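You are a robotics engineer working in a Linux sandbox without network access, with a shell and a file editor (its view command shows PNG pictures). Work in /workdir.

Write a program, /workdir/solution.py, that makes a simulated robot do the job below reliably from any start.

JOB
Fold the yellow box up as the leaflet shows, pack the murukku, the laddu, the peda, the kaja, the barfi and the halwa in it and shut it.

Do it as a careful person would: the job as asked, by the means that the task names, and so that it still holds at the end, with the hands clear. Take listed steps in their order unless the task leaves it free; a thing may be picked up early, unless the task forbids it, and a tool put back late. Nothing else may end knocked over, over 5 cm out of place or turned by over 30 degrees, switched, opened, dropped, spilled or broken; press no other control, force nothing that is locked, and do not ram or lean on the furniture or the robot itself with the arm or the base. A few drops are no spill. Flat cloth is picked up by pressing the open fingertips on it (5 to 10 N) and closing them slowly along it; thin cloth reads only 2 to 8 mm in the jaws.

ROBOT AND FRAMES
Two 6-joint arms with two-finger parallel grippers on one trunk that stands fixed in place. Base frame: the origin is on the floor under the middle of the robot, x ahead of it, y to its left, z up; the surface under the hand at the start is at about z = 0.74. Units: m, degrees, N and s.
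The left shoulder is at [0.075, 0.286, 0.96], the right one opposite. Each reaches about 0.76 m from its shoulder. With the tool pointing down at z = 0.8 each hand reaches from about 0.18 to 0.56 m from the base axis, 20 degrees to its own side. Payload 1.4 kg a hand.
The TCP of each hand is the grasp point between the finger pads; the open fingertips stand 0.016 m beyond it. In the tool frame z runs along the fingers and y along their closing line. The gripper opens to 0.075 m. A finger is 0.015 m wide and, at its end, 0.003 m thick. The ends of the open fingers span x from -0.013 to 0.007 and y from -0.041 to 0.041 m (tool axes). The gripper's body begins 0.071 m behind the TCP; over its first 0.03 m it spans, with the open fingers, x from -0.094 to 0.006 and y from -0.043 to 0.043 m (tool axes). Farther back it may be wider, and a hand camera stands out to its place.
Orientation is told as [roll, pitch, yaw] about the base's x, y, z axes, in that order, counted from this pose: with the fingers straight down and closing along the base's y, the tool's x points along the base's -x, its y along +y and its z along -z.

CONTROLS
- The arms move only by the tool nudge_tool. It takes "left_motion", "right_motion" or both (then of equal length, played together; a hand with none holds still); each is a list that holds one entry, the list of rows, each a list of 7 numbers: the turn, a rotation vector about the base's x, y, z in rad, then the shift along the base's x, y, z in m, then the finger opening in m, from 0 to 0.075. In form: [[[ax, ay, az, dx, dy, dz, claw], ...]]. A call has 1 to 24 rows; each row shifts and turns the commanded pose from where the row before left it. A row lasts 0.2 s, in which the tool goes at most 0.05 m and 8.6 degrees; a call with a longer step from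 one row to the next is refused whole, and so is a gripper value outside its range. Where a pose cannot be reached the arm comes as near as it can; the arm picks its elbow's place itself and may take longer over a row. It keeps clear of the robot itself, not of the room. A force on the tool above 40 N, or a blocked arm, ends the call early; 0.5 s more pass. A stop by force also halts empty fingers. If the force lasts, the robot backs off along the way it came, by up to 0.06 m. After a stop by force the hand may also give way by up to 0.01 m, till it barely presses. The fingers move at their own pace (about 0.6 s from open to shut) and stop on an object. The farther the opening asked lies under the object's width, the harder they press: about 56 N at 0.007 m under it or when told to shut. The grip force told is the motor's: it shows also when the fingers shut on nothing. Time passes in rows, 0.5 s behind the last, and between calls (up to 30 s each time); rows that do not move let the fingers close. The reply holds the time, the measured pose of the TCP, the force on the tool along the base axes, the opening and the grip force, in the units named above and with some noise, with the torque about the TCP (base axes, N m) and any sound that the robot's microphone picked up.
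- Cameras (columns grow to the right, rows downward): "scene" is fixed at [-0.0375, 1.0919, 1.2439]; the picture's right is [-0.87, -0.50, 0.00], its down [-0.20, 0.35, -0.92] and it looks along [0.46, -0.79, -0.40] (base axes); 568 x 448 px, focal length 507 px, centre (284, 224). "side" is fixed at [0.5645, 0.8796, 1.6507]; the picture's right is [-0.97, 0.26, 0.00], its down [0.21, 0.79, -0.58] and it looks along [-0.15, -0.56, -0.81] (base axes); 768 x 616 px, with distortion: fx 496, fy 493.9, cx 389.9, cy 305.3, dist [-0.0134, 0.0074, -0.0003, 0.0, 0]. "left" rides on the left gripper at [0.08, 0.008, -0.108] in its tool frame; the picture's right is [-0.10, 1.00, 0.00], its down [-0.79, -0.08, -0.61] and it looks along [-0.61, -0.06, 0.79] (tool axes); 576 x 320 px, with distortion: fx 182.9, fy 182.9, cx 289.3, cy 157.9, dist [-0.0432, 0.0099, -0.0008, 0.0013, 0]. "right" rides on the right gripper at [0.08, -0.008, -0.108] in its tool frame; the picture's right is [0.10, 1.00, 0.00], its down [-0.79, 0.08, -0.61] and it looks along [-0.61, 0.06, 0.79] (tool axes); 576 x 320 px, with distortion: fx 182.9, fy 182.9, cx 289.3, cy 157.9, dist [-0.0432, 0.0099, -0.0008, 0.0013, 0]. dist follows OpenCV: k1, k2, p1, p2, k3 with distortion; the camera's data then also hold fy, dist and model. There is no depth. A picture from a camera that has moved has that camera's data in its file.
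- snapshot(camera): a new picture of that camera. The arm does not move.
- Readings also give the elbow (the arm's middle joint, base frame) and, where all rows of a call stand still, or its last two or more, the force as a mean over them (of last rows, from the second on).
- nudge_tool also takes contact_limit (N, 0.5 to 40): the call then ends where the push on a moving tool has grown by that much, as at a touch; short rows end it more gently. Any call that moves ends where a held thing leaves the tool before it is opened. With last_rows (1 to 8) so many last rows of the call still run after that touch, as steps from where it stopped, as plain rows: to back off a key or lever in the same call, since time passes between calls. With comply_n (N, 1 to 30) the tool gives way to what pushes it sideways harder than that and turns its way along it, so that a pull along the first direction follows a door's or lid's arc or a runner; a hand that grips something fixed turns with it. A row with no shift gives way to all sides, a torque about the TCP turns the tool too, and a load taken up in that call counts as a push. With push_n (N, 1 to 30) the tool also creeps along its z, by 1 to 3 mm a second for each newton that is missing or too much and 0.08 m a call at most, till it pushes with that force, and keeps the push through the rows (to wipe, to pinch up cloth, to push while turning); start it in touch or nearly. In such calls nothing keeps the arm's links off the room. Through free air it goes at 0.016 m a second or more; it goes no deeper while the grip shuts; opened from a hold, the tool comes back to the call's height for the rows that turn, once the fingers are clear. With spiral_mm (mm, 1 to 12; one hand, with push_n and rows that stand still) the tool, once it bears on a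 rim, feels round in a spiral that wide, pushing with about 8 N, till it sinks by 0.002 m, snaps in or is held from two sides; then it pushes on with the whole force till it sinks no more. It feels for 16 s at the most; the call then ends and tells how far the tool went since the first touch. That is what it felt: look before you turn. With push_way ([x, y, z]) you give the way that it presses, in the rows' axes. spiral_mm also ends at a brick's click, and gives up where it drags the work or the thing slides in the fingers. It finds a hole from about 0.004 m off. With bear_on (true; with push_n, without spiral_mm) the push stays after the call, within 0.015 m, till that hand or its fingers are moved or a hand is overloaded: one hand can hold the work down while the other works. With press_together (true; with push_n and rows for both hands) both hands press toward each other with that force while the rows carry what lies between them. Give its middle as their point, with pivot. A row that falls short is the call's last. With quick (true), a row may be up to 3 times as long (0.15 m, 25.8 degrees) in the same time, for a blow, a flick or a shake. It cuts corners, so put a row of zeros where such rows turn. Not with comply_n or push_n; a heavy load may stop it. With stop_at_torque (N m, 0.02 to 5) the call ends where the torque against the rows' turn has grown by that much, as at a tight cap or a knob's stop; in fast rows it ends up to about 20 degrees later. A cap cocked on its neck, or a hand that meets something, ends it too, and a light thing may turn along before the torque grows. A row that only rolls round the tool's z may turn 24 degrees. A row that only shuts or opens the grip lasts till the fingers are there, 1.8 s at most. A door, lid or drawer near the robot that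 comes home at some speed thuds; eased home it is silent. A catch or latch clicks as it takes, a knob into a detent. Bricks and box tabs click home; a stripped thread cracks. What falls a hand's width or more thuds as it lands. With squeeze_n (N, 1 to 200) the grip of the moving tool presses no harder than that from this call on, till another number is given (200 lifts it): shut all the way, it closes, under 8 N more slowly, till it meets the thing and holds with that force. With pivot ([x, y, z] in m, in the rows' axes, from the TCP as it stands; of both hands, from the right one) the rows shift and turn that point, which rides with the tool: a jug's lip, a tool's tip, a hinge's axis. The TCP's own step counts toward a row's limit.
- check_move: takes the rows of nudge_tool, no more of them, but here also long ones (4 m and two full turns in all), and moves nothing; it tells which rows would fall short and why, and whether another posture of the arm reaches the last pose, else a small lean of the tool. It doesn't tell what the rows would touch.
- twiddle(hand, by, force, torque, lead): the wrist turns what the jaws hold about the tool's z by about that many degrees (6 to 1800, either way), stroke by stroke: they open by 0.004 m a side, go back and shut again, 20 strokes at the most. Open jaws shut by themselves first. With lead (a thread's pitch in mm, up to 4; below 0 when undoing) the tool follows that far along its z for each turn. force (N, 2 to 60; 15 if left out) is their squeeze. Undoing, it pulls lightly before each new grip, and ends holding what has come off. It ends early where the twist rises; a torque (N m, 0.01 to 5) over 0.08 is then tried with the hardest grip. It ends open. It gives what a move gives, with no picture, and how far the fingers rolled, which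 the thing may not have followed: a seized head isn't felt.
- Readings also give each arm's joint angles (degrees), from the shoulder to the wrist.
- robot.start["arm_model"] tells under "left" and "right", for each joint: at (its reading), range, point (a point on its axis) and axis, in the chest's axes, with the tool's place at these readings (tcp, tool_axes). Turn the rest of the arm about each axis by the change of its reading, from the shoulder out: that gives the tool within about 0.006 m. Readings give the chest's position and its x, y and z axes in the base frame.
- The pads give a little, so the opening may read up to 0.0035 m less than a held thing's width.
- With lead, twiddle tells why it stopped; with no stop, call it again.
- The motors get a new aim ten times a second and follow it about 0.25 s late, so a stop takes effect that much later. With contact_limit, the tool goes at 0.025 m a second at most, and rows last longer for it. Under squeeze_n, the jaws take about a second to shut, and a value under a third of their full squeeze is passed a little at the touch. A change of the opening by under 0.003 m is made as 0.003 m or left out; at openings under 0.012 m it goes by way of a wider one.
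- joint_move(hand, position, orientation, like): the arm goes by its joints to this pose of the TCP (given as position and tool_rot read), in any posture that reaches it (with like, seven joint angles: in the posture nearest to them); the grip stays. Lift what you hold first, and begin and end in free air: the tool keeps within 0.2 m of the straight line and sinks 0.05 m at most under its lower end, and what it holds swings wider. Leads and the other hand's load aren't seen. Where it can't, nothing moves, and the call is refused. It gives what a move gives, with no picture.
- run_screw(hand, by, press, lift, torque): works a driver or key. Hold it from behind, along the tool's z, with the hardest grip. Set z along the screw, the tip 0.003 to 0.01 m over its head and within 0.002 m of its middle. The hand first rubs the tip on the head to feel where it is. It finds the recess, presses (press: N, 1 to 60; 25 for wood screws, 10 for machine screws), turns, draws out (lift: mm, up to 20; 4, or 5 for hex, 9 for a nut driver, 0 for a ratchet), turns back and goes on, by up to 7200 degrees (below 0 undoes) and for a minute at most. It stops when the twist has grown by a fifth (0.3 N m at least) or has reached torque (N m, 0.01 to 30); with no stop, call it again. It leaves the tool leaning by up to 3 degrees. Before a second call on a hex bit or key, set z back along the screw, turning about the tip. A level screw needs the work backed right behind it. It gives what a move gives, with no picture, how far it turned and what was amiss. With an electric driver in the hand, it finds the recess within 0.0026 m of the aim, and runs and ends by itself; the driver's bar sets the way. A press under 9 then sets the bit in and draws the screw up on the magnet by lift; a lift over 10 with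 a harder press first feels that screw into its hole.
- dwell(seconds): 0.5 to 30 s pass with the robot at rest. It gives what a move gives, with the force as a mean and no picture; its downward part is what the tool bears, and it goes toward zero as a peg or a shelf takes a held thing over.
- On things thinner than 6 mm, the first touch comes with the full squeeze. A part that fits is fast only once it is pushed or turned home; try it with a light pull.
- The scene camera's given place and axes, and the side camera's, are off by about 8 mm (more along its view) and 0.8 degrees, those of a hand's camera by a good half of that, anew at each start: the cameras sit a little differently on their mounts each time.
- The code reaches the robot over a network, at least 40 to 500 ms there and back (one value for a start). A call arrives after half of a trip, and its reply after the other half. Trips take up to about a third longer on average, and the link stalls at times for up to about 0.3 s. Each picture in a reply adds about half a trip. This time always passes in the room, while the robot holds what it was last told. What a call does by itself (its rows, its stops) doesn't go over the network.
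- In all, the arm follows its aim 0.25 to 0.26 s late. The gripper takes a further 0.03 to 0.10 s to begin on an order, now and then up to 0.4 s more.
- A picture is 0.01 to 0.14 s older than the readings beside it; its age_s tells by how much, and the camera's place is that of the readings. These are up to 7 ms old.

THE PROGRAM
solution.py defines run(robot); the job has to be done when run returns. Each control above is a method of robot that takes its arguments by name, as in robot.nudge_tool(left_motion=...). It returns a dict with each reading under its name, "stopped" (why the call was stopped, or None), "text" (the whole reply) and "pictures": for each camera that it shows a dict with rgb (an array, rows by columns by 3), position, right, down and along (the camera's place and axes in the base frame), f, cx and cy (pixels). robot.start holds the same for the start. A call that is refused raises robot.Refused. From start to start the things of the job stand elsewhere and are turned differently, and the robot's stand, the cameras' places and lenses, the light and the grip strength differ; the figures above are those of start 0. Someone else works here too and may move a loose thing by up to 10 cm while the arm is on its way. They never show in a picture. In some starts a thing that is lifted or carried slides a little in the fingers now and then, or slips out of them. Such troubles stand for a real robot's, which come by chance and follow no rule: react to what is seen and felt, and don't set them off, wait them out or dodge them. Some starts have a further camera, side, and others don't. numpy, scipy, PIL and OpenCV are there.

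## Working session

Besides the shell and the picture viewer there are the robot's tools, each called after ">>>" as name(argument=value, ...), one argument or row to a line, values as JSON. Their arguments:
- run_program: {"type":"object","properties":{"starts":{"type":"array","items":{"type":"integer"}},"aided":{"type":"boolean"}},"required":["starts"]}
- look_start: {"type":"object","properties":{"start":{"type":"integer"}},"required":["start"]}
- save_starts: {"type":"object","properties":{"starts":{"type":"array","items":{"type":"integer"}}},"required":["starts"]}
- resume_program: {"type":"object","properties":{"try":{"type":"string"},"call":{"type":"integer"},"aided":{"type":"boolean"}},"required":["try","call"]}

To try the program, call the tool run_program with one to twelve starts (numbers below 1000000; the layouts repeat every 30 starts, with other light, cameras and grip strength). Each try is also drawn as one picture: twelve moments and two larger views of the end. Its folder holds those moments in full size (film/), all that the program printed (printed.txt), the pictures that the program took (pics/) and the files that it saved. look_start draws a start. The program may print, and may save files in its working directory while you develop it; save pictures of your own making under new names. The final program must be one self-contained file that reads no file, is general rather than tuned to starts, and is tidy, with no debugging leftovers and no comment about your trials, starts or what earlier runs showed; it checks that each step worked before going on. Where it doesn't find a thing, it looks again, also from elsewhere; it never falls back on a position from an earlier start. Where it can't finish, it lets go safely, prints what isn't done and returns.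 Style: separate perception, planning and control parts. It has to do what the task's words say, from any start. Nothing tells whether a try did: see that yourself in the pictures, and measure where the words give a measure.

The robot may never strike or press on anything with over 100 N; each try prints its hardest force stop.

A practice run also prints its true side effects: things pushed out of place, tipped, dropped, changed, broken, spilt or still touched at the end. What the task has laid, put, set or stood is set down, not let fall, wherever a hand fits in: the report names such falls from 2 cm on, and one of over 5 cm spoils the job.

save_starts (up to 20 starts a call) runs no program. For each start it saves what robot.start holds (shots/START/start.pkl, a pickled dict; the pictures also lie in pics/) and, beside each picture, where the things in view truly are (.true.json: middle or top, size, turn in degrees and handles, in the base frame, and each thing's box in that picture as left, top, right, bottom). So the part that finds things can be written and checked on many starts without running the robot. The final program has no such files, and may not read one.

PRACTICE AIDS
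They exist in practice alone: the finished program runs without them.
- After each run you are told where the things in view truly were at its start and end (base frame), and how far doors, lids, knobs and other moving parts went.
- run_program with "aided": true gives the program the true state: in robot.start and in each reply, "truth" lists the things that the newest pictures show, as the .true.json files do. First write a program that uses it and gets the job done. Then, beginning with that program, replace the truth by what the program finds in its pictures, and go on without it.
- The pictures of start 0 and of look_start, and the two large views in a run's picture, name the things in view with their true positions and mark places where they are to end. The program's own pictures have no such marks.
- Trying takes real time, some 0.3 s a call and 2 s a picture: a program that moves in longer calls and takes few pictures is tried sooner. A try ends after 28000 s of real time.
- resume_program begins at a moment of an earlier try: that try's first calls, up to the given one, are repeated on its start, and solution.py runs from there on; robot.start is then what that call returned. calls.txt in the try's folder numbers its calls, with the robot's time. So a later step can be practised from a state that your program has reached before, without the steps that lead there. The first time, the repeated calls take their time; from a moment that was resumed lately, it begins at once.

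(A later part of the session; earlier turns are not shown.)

```bash
cd /workdir && ls -la . src dev tools && wc -l src/*.py
```

```text
.:
total 124
drwxr-xr-x 12 agent agent  4096 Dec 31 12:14 .
drwxr-xr-x 22 root  root   4096 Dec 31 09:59 ..
drwxr-xr-x  2 agent agent  4096 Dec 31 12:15 __pycache__
drwxr-xr-x  2 agent agent  4096 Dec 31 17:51 dev
drwxr-xr-x  2 agent agent  4096 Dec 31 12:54 old
drwxr-xr-x  2 agent agent  4096 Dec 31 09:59 pics
drwxr-xr-x 47 agent agent  4096 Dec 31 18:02 runs
drwxr-xr-x 32 agent agent  4096 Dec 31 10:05 shots
-rw-r--r--  1 agent agent 62580 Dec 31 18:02 solution.py
drwxr-xr-x  2 agent agent  4096 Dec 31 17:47 src
drwxr-xr-x  3 agent agent  4096 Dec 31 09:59 start0
drwxr-xr-x  2 agent agent  4096 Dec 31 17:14 tools
drwxr-xr-x  2 agent agent  4096 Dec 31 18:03 view

dev:
total 156
drwxr-xr-x  2 agent agent 4096 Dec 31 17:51 .
drwxr-xr-x 12 agent agent 4096 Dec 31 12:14 ..
-rw-r--r--  1 agent agent 1215 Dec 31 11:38 ba.py
-rw-r--r--  1 agent agent  629 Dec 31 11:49 cal0.pkl
-rw-r--r--  1 agent agent  629 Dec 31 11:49 cal9.pkl
-rw-r--r--  1 agent agent 4421 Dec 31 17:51 devtools.py
-rw-r--r--  1 agent agent  321 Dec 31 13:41 exp_10.py
-rw-r--r--  1 agent agent 2058 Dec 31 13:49 exp_11.py
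-rw-r--r--  1 agent agent  161 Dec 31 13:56 exp_12.py
-rw-r--r--  1 agent agent  494 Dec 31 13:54 exp_13.py
-rw-r--r--  1 agent agent  228 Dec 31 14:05 exp_14.py
-rw-r--r--  1 agent agent  525 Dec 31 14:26 exp_15.py
-rw-r--r--  1 agent agent  313 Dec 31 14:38 exp_16.py
-rw-r--r--  1 agent agent  561 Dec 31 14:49 exp_17.py
-rw-r--r--  1 agent agent 1054 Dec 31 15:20 exp_18.py
-rw-r--r--  1 agent agent  105 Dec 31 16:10 exp_19.py
-rw-r--r--  1 agent agent  981 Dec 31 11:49 exp_2.py
-rw-r--r--  1 agent agent  377 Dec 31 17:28 exp_20.py
-rw-r--r--  1 agent agent  368 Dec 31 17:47 exp_21.py
-rw-r--r--  1 agent agent  233 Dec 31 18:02 exp_22.py
-rw-r--r--  1 agent agent 1379 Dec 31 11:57 exp_3.py
-rw-r--r--  1 agent agent 1781 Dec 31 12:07 exp_4.py
-rw-r--r--  1 agent agent 1279 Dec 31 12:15 exp_5.py
-rw-r--r--  1 agent agent 1054 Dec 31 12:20 exp_6.py
-rw-r--r--  1 agent agent 1221 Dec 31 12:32 exp_7.py
-rw-r--r--  1 agent agent  492 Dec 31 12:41 exp_8.py
-rw-r--r--  1 agent agent  724 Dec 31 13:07 exp_9.py
-rw-r--r--  1 agent agent 6863 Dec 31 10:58 exp_cal.py
-rw-r--r--  1 agent agent 1593 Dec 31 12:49 exp_probe.py
-rw-r--r--  1 agent agent 2449 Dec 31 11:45 kfit.py
-rw-r--r--  1 agent agent 5171 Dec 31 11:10 lib.py
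-rw-r--r--  1 agent agent 1532 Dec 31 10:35 lib0.py
-rw-r--r--  1 agent agent 1324 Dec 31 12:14 offcal.py
-rw-r--r--  1 agent agent 4751 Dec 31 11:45 pnp.py
-rw-r--r--  1 agent agent 1558 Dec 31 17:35 steps.py

src:
total 68
drwxr-xr-x  2 agent agent  4096 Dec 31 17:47 .
drwxr-xr-x 12 agent agent  4096 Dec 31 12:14 ..
-rw-r--r--  1 agent agent 11442 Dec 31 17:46 a_base.py
-rw-r--r--  1 agent agent 10079 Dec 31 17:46 c_plan.py
-rw-r--r--  1 agent agent  7864 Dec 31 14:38 d_control.py
-rw-r--r--  1 agent agent 26983 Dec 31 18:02 e_job.py

tools:
total 52
drwxr-xr-x  2 agent agent 4096 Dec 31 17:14 .
drwxr-xr-x 12 agent agent 4096 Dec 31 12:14 ..
-rw-r--r--  1 agent agent 1272 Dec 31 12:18 body.py
-rw-r--r--  1 agent agent 1198 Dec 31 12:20 dry.py
-rwxr-xr-x  1 agent agent  262 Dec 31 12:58 exp.sh
-rw-r--r--  1 agent agent 2791 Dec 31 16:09 feas.py
-rwxr-xr-x  1 agent agent  268 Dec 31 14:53 lg.sh
-rwxr-xr-x  1 agent agent  125 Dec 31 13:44 log.sh
-rwxr-xr-x  1 agent agent 1557 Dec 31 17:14 mont.py
-rwxr-xr-x  1 agent agent  142 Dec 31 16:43 re.sh
-rw-r--r--  1 agent agent 1178 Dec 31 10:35 rect.py
-rw-r--r--  1 agent agent 1194 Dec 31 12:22 stiff.py
-rw-r--r--  1 agent agent  646 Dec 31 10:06 summ.py
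  250 src/a_base.py
  198 src/c_plan.py
  148 src/d_control.py
  431 src/e_job.py
 1027 total
```

```bash
cd /workdir && cat src/a_base.py src/c_plan.py
```

```text
"""Fold the yellow snack box, pack the six sweets into it and shut it."""
import copy
import functools
import itertools

import cv2
import numpy as np
from scipy.spatial.distance import cdist
from scipy.spatial.transform import Rotation

# ======================================================================== geometry and models
# Poses are 4 x 4 matrices, lengths are in m and angles in degrees. Leading axes hold batches.

X, Y, Z = np.eye(3)
HANDS = ("left", "right")
TABLE_Z = 0.74
WIDE = 0.075        # largest finger opening
TIP = 0.016         # from the TCP to the fingertips


def norm(v):
    return np.linalg.norm(v, axis=-1)


def unit(v):
    return np.asarray(v, float) / np.maximum(norm(v), 1e-12)[..., None]


def cross(a, b):
    a, b = np.asarray(a), np.asarray(b)
    return a[..., [1, 2, 0]] * b[..., [2, 0, 1]] - a[..., [2, 0, 1]] * b[..., [1, 2, 0]]


def wrap(angle, period=360.0):
    return (angle + period / 2) % period - period / 2


def bearing(x, y):
    return np.degrees(np.arctan2(y, x))


def shift(x=0.0, y=0.0, z=0.0):
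    offset = np.stack(np.broadcast_arrays(x, y, z), -1)
    pose = np.tile(np.eye(4), offset.shape[:-1] + (1, 1))
    pose[..., :3, 3] = offset
    return pose


def turn(axis, angle):
    spin = np.zeros((4, 4))
    spin[:3, :3] = cross(np.eye(3), unit(axis))
    angle = np.radians(angle)[..., None, None]
    return np.eye(4) + np.sin(angle) * spin + (1 - np.cos(angle)) * (spin @ spin)


def turn_by(vector):
    return turn(vector, norm(vector))


def turn_between(first, second):
    """Rotation vector (degrees, base axes) that takes the first pose's axes to the second's."""
    return Rotation.from_matrix(second[:3, :3] @ first[:3, :3].T).as_rotvec(degrees=True)


def inverse(pose):
    return np.linalg.inv(pose)


def apply(pose, points):
    """One point, or rows of points, carried by a pose."""
    points = np.asarray(points, float)
    offset = pose[..., :3, 3] if points.ndim == 1 else pose[..., None, :3, 3]
    return points @ np.swapaxes(pose[..., :3, :3], -1, -2) + offset


def between(first, second, step=0.03, angle=6.0):
    """Even steps from the first pose (left out) to the second."""
    way, spin = second[:3, 3] - first[:3, 3], turn_between(first, second)
    count = int(np.ceil(max(1.0, norm(way) / step, norm(spin) / angle)))
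    parts = np.arange(1, count + 1) / count
    poses = turn(spin, parts * norm(spin)) @ first
    poses[:, :3, 3] = first[:3, 3] + parts[:, None] * way
    return poses


DOWN = turn(Y, 180.0)   # the tool with its fingers straight down


class Arm:
    """Kinematics of one arm. Its poses are those of the point between the fingertips, in tool axes."""

    JOINTS = [0, 1, 3, 4, 5, 6]
    NEUTRAL = np.array([0.0, 0.0, 90.0, 0.0, 90.0, 0.0])       # upper arm upright, the rest straight ahead
    SAG = np.array([0.0, 0.05, 0.0, 0.56, 0.6, 0.0])           # degrees that a link bends per N m
    PLAY = np.array([0.17, 0.07, 0.0, 0.03, 0.09, 0.07])       # degrees that a link trails its motor
    STIFFNESS = np.array([80.0, 85.0, 85.0, 14.0, 12.0, 10.0])  # N m per rad
    WEIGHTS = np.array([0.0, 12.7, 8.8, 4.4, 3.4, 5.4])        # N
    # Errors: joint zeros (6), shift and tilt of the base (3 + 2), shift and turn of the camera (3 + 3).
    ERROR_MEAN = np.r_[np.zeros(10), -0.5, np.zeros(6)]
    ERROR_SPREAD = np.r_[0.3, 0.5, 0.5, 3.0, 0.6, 2.5, 0.010, 0.005, 0.005, 0.4, 0.4, [0.005] * 3, [0.35] * 3]
    # Drag: friction at no load (6, degrees), friction per load (6), share of the weight that no motor bears (1).
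    DRAG_MEAN = np.r_[0.25, 0.5, 0.5, 0.6, 0.75, 0.8, [0.18] * 6, 0.05]
    DRAG_SPREAD = np.r_[[0.2] * 6, [0.06] * 6, 0.06]

    def __init__(self, description, chest):
        self.limits = np.array(description["range"], float)[self.JOINTS]
        self.zero = np.array(description["at"], float)[self.JOINTS]
        self.points = apply(chest, np.array(description["point"], float)[self.JOINTS])
        self.axes = unit(np.array(description["axis"], float)[self.JOINTS] @ chest[:3, :3].T)
        tool = shift(*description["tcp"])
        tool[:3, :3] = Rotation.from_matrix(np.array(description["tool_axes"], float).T).as_matrix()
        self.tool = chest @ tool @ shift(z=TIP)
        self.tool, self.axes, self.points = self.chain(self.NEUTRAL)[:3]
        self.zero = self.NEUTRAL
        self.errors, self.drag = self.ERROR_MEAN, self.DRAG_MEAN

    def chain(self, q):
        """The tool's pose, the joints' axes and points on them, and each link's motion from neutral."""
        link, links = np.eye(4), []
        for joint, (axis, point) in enumerate(zip(self.axes, self.points)):
            motion = turn(axis, q[..., joint] - self.zero[joint])
            motion[..., :3, 3] = point - motion[..., :3, :3] @ point
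            link = link @ motion
            links.append(link)
        links = np.stack(links, -3)
        axes = (links[..., :3, :3] @ self.axes[..., None])[..., 0]
        points = (links[..., :3, :3] @ self.points[..., None])[..., 0] + links[..., :3, 3]
        return link @ self.tool, axes, points, links

    def unchain(self, pose):
        """Joint angles for a pose, elbow up. Beyond the arm's reach the elbow's angle passes its limit."""
        base, shoulder, elbow, bend = self.points[:4]
        wrist = np.array([self.points[4, 0], *self.points[5, 1:]])
        motion = pose @ inverse(self.tool)
        reach = apply(motion, wrist) - base
        swing = bearing(reach[..., 0], reach[..., 1])
        hand = turn(Z, -swing) @ motion
        pitch = bearing(hand[..., 0, 0], -hand[..., 2, 0])
        yaw = np.degrees(np.arcsin(np.clip(hand[..., 1, 0], -1.0, 1.0)))
        roll = bearing(hand[..., 1, 1], -hand[..., 1, 2])
        first, upper, fore, last = (v[0] - 1j * v[2] for v in (shoulder - base, elbow - shoulder, bend - elbow, wrist - bend))
        span = norm(reach[..., :2]) - 1j * reach[..., 2] - first - last * np.exp(1j * np.radians(pitch))
        cosine = (abs(span) ** 2 - abs(upper) ** 2 - abs(fore) ** 2) / (2 * abs(upper) * abs(fore))
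        knee = np.arccos(np.clip(cosine, -1.0, 1.0)) - np.angle(fore / upper)
        lift = np.degrees(np.angle(span / (upper + fore * np.exp(1j * knee))))
        knee = np.degrees(knee)
        angles = np.stack([swing, lift, knee, wrap(pitch - lift - knee), yaw, roll], -1)
        return self.NEUTRAL + angles * np.sign(self.axes.sum(1))

    def angles(self, pose):
        """Like unchain, without what the small skews of the axes leave over."""
        q = self.unchain(pose)
        return q + wrap(q - self.unchain(self.chain(q)[0]))

    def load(self, q):
        """The torque of the arm's own weight on each joint."""
        pose, axes, points = self.chain(q)[:3]
        centres = np.concatenate([(points[..., :3, :] + points[..., 1:4, :]) / 2, points[..., 4:, :],
                                  apply(pose, [[-0.044, 0.0, -0.101]])], -2)
        beyond = np.triu(np.ones((6, 6))) * self.WEIGHTS
        return (axes * cross(beyond @ centres - beyond.sum(1)[:, None] * points, -Z)).sum(-1)

    def torques(self, q, force):
        pose, axes, points = self.chain(q)[:3]
        return (cross(axes, pose[..., None, :3, 3] - points) * np.asarray(force)[..., None, :]).sum(-1)

    def give(self, q, force):
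        """How far the command has to lie beyond q for the fingertips to push with this force."""
        torques = self.torques(q, force)
        return np.degrees(torques / self.STIFFNESS) + self.SAG * torques

    def drag_terms(self, q, way, force):
        """How far each joint trails its command, per unit of each of the figures in DRAG_MEAN."""
        load, degrees = self.load(q), np.degrees(1.0 / self.STIFFNESS)
        return np.c_[np.diag(way), np.diag(way * np.abs(load - self.torques(q, force)) * degrees), -load * degrees]

    def mount(self, errors):
        return shift(*(self.points[0] + errors[6:9])) @ turn_by([*errors[9:11], 0.0]) @ shift(*-self.points[0])

    def pose(self, q, way=0.0, errors=None):
        """The true pose when the motors read q, having last turned that way."""
        errors = self.errors if errors is None else errors
        return self.mount(errors) @ self.chain(q + errors[:6] + self.SAG * self.load(q) - self.PLAY * way)[0]

    def solve(self, pose):
        """What the motors read when the tool truly has this pose."""
        q = self.angles(inverse(self.mount(self.errors)) @ pose) - self.errors[:6]
        return q - self.SAG * self.load(q)

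    def room(self, q):
        """Degrees left to the nearest joint limit."""
        return np.minimum(q - self.limits[:, 0], self.limits[:, 1] - q).min(-1)


CARD = 0.003        # thickness of the card


def mirrored(half):
    return half + [(r, -t) for r, t in half[::-1]]


def pattern():
    """The blank in mm. For each panel: its parent, its hinge's place, the way it points, and its outline.

    The box's x runs from the front wall to the lid. A panel's own x runs out from its hinge, its y along
    the hinge and its z out of its inner face.
    """
    panels = {
        "floor": (None, 0.0, 0.0, 0, mirrored([(-85.0, -95.0), (85.0, -95.0)])),
        "front wall": ("floor", -86.6, 0.0, 180, mirrored([(0.0, -96.0), (50.9, -96.0)])),
        "wall top": ("front wall", -137.5, 0.0, 180, mirrored([(0.0, -94.2), (6.8, -94.2)])),
        "inner wall": ("wall top", -144.3, 0.0, 180, mirrored(
            [(0.0, -94.2), (50.0, -91.5), (50.0, -72.0), (52.9, -71.0), (52.9, -37.0), (50.0, -36.0)])),
        "back wall": ("floor", 86.8, 0.0, 0, mirrored([(0.0, -96.0), (50.7, -96.0)])),
        "lid": ("back wall", 137.5, 0.0, 0, mirrored([(0.0, -92.2), (164.5, -92.2)])),
        "tuck flap": ("lid", 302.0, 0.0, 0, mirrored([(0.0, -87.7), (43.0, -75.7)])),
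    }
    ear = [(0.0, 3.0), (60.0, 3.0), (60.0, 39.5), (40.5, 49.8), (0.0, 49.8)]
    wing = [(0.0, 7.2), (1.8, 7.2), (16.3, 14.0), (32.3, 32.5), (43.1, 55.5), (43.1, 141.5), (0.0, 158.2)]
    for name, side in (("left", 1), ("right", -1)):
        panels[name + " side"] = ("floor", 0.0, side * 96.5, side * 90, mirrored([(0.0, -85.0), (51.5, -85.0)]))
        panels[name + " front ear"] = (name + " side", -83.0, side * 96.5, 180, [(r, -side * t) for r, t in ear])
        panels[name + " back ear"] = (name + " side", 83.0, side * 96.5, 0, [(r, side * t) for r, t in ear])
        panels[name + " wing"] = ("lid", 137.5, side * 92.2, side * 90, [(r, -side * t) for r, t in wing])
    return panels


class Box:
    """The box as a tree of flat panels: where it lies and how far each hinge is folded."""

    PARENT = {name: panel[0] for name, panel in pattern().items()}
    FLAT = {name: shift(u / 1000, v / 1000, CARD / 2) @ turn(Z, way) for name, (_, u, v, way, _) in pattern().items()}
    OUTLINE = {name: np.array(panel[4]) / 1000 for name, panel in pattern().items()}

    def __init__(self, pose, angles=None):
        self.pose = pose
        self.angles = dict.fromkeys(self.PARENT, 0.0) | (angles or {})

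    def folded(self, angles):
        return Box(self.pose, self.angles | angles)

    def frame(self, name, angle=None):
        """A panel's pose, if need be at other angles of its own hinge."""
        parent = self.PARENT[name]
        if parent is None:
            return self.pose @ self.FLAT[name]
        angle = self.angles[name] if angle is None else angle
        return self.frame(parent) @ inverse(self.FLAT[parent]) @ self.FLAT[name] @ turn(-Y, angle)


# ======================================================================== planning

class Failure(Exception):
    """A step did not work."""


class Block:
    """An obstacle: the space between two corners in some frame."""

    def __init__(self, pose, low, high):
        self.half = (np.array(high) - low) / 2
        self.into = inverse(pose @ shift(*(low + self.half)))

    def gaps(self, balls):
        beyond = np.abs(apply(self.into, balls[..., :3])) - self.half
        return norm(np.maximum(beyond, 0.0)) + np.minimum(beyond.max(-1), 0.0) - balls[..., 3]


def panel_blocks(box, without=()):
    return [Block(box.frame(name), [*outline.min(0), -CARD / 2], [*outline.max(0), CARD / 2])
            for name, outline in Box.OUTLINE.items()
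            if name not in without and apply(box.frame(name), np.c_[outline, 0 * outline[:, 0]])[..., 2].max() > TABLE_Z + 0.01]


STAND = Block(np.eye(4), [-0.4, -0.6, 0.84], [0.16, 0.6, 0.89])
# Balls (x, y, z, radius) that cover one finger and the rest of a hand, from the point between the fingertips.
FINGER = np.array([(0, 2, -3, 3), (-4, 3, -14, 6), (-2, 5, -30, 6), (-18, 5, -30, 6), (-3, 8, -50, 8), (-22, 8, -50, 8),
                   (-40, 6, -50, 7), (-6, 10, -72, 11), (-33, 10, -72, 11), (-60, 8, -72, 9), (-84, 4, -76, 6)]) / 1000
PALM = np.array([(x, y, -97, 14) for x in (-76, -44, -10) for y in (-29, 0, 29)]
                + [(-44, 0, z, 31) for z in (-125, -155, -185, -215)]
                + [(-82, 0, -118, 16), (10, 0, -132, 9), (35, 0, -132, 9), (60, 0, -132, 9), (88, 0, -134, 20)]) / 1000


def gripper_balls(opening):
    finger = FINGER + np.multiply.outer(opening, [[0.0, 0.5, 0.0, 0.0]])
    return np.concatenate([finger, finger * [1, -1, 1, 1], np.broadcast_to(PALM, finger.shape[:-2] + PALM.shape)], -2)


def arm_balls(arm, q, opening, mount=np.eye(4)):
    """Balls that cover a hand and its arm."""
    pose, _, points, links = arm.chain(q)
    gripper = gripper_balls(np.broadcast_to(opening, q.shape[:-1]))
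    parts = np.linspace(0.0, 1.0, 6)[:, None]
    centres = [apply(pose, gripper[..., :3]), apply(links[..., 3, :, :], arm.points[4] + [[0, 0, 0.026], [-0.04, 0, 0.026]]),
               points[..., 3:4, :] * (1 - parts) + points[..., 2:3, :] * parts,
               points[..., 2:3, :] * (1 - parts) + points[..., 1:2, :] * parts]
    centres = apply(mount, np.concatenate(centres, -2))
    radii = np.r_[FINGER[:, 3], FINGER[:, 3], PALM[:, 3], 0.037, 0.03, [0.04] * 6, [0.044] * 6]
    return np.concatenate([centres, np.broadcast_to(radii[:, None], centres.shape[:-1] + (1,))], -1)


def ball_gaps(balls, others):
    """Distance from each ball to the nearest of the others."""
    others = others.reshape(-1, 4)
    nearest = (cdist(balls.reshape(-1, 4)[:, :3], others[:, :3]) - others[:, 3]).min(1)
    return nearest.reshape(balls.shape[:-1]) - balls[..., 3]


class Postures:
    """A batch of postures of one arm, both as it truly stands and as the robot takes it to be commanded."""

    def __init__(self, arm, q, opening=0.0, force=np.zeros(3)):
        command = q + arm.give(q, force)
        self.true = arm_balls(arm, q + arm.errors[:6], opening, arm.mount(arm.errors))
        self.told = arm_balls(arm, command, opening)
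        self.room = np.minimum(np.minimum(arm.room(q), arm.room(command)), np.minimum(q[..., 2] - 24.0, q[..., 1] + 60.0))

    def slack(self, blocks):
        """Free space in m round each posture. A degree to a joint's limit counts as a millimetre."""
        hand = self.told[..., :-12, :]
        own = norm(hand[..., None, :3] - self.told[..., None, -5:, :3]) - hand[..., 3:] - 0.036
        gaps = [(self.room[..., None] - 3.0) / 1000, own.min(-1), STAND.gaps(hand) - 0.012,
                STAND.gaps(self.true[..., :-12, :]), np.where(self.true[..., 3] > 0.0065, self.true[..., 2] - self.true[..., 3] - TABLE_Z, 1.0)]
        return functools.reduce(np.minimum, [gap.min(-1) for gap in gaps + [block.gaps(self.true) for block in blocks]])

    def slack_to(self, other):
        return np.minimum(ball_gaps(self.true, other.true), ball_gaps(self.told, other.told) - 0.005).min(-1)

    def __getitem__(self, which):
        part = copy.copy(self)
        part.true, part.told, part.room = self.true[which], self.told[which], self.room[which]
        return part


def leaning(ahead=0.0, left=0.0, yaw=0.0):
    """Tool axes with the fingers pointing down, and ahead and to the left by these angles."""
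    return turn(X, left) @ turn(-Y, ahead) @ turn(Z, yaw) @ DOWN


def tilted(pose, angle):
    """The box's pose when it is tilted back over the foot of its front wall."""
    return pose @ shift(-0.088) @ turn(-Y, angle) @ shift(0.088)


def grid(*values):
    return [np.array(column, float) for column in zip(*itertools.product(*values))]


def placed(axes, points):
    """Poses with these axes at these points."""
    poses = axes + 0.0 * np.asarray(points)[..., :1, None]
    poses[..., :3, 3] = points
    return poses


def merit(slack, enough=0.015):
    return np.where(slack > 0.0, np.sqrt(np.clip(slack / enough, 0.0, 1.0)), -np.inf)


def bulge(axes, way, height=0.0):
    """How far the shut fingers stand out that way from the point between their tips, at some height above it."""
    corners = np.array([(x, y * (0.004 + 0.2 * height), -height) for x in (-0.006 - 0.6 * height, 0.006) for y in (-1, 1)])
    return ((np.asarray(way)[..., None, :] @ axes[..., :3, :3]) * corners).sum(-1).max(-1)[..., None]


class Options:
    """Ways in which a hand could do one thing: paths of poses, rated by the free space round them."""

    def __init__(self, hand, paths, costs, blocks, opening=0.0, force=np.zeros(3), keep=150):
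        count = paths.shape[1]
        some = np.arange(count) if count < 20 else np.linspace(0, count - 1, 9).round().astype(int)
        q = hand.arm.solve(paths[:, some])
        reached = np.flatnonzero(hand.arm.room(q).min(1) > 3.0)
        postures = Postures(hand.arm, q[reached], np.broadcast_to(opening, count)[some], np.broadcast_to(force, (count, 3))[some])
        scores = merit(postures.slack(blocks).min(1)) - costs[reached]
        order = np.argsort(-scores)[:min(keep, np.isfinite(scores).sum())]
        self.hand, self.numbers, self.scores, self.postures = hand, reached[order], scores[order], postures[order]
        self.paths = paths[self.numbers]
        if os.environ.get('OPT'): print(hand.name, 'paths', len(paths), np.isfinite(costs).sum(), 'reached', len(reached), np.isfinite(costs[reached]).sum(), 'free', len(order), (postures.slack(blocks)[postures.slack(blocks).min(1).argmax()] * 1000).round() if len(reached) else q[hand.arm.room(q).min(1).argmax()][[0, -1]], file=sys.stdout)  # DEV


def best_one(choices, task):
    """The hand and the path that rate best among these options."""
    best = max(choices, key=lambda options: options.scores.max(initial=-np.inf))
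    if not len(best.scores):
        raise Failure("no hand has room to " + task)
    best_one.log = (best.scores[0], best.numbers[0])  # DEV
    return best.hand, best.paths[0]


def best_pair(choices, task):
    """Of pairs of options for the two hands, the two paths that go best together."""
    best, top = None, -np.inf
    for first, second in choices:
        for k, score in enumerate(first.scores[:25] if len(second.scores) else ()):
            if score + second.scores[0] + 1.0 <= top:
                break
            totals = score + second.scores + merit(second.postures.slack_to(first.postures[k]).min(1), 0.025)
            if totals.max() > top:
                best, top = ((first, k), (second, totals.argmax())), totals.max()
    if best is None:
        raise Failure("the hands have no room to " + task)
    best_pair.log = (top, best)
    return [(options.hand, options.paths[k]) for options, k in best]


def press_poses(pose, spots):
    """Poses of shut fingers that stand on these spots of the flat card, and how awkward each is."""
    ahead, left, yaw = grid((0, 15, 30, 42), (-40, -27, -14, 0, 14, 27, 40), (-100, -65, -30, 0, 30, 65, 100))
    axes = (pose @ leaning(ahead, left, yaw))[:, None]
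    points = apply(pose, np.c_[spots, np.full(len(spots), CARD)])
    poses = placed(axes, points + bulge(axes, -Z) * Z).reshape(-1, 4, 4)
    return poses, 0.8 * (1.0 + poses[:, 2, 2]) + np.repeat(np.abs(yaw), len(spots)) / 2000


def pinch_poses(spots, ways):
    """In a panel's frame, poses of jaws round it: their tips at one of the spots and pointing one of the ways."""
    spot, way, flip = grid(range(len(spots)), ways, (0, 180))
    r, t = np.array(spots)[spot.astype(int)].T
    return shift(r, t) @ turn(Z, way) @ turn(Y, 90.0) @ turn(Z, 90.0 + flip)


def route(arm, start, goal, opening, blocks, other, margin):
    """Joint angles of a free way from start to goal, or None."""
    def raised(q, heights):
        return arm.solve(shift(z=heights) @ arm.pose(q))

    def slack(q):
        postures = Postures(arm, q, opening)
        return np.minimum(postures.slack(blocks), postures.slack_to(other))

    if Postures(arm, goal, opening).slack_to(other) < margin:
        return None
    heights = grid((0.0, 0.04, 0.09, 0.15), (0.0, 0.04, 0.09, 0.15))
    corners = np.stack([raised(start, heights[0]), raised(goal, heights[1])], 1)
    detours = np.tile(corners, (8, 1, 1)) + np.random.default_rng(0).normal(0.0, 15.0, (8 * len(corners), 1, 6))
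    parts = np.linspace(0.0, 1.0, 10)[:, None]
    for vias in (corners, detours):
        ways = np.concatenate([np.broadcast_to(start, vias[:, :1].shape), vias, np.broadcast_to(goal, vias[:, :1].shape)], 1)
        q = (ways[:, :-1, None] * (1 - parts) + ways[:, 1:, None] * parts).reshape(len(ways), -1, 6)
        ends = [slack(end) - 0.003 + 0.0007 * norm(q - end) for end in (start, goal)]
        spare = (slack(q) - np.minimum(0.012, np.minimum(*ends))).min(1)
        score = np.where(spare > margin / 3 - 0.006, 10000 * np.minimum(spare, 0.002) - norm(np.diff(ways, axis=1)).sum(1), -np.inf)
        if np.isfinite(score.max()):
            return ways[score.argmax(), 1:]
    return None
```

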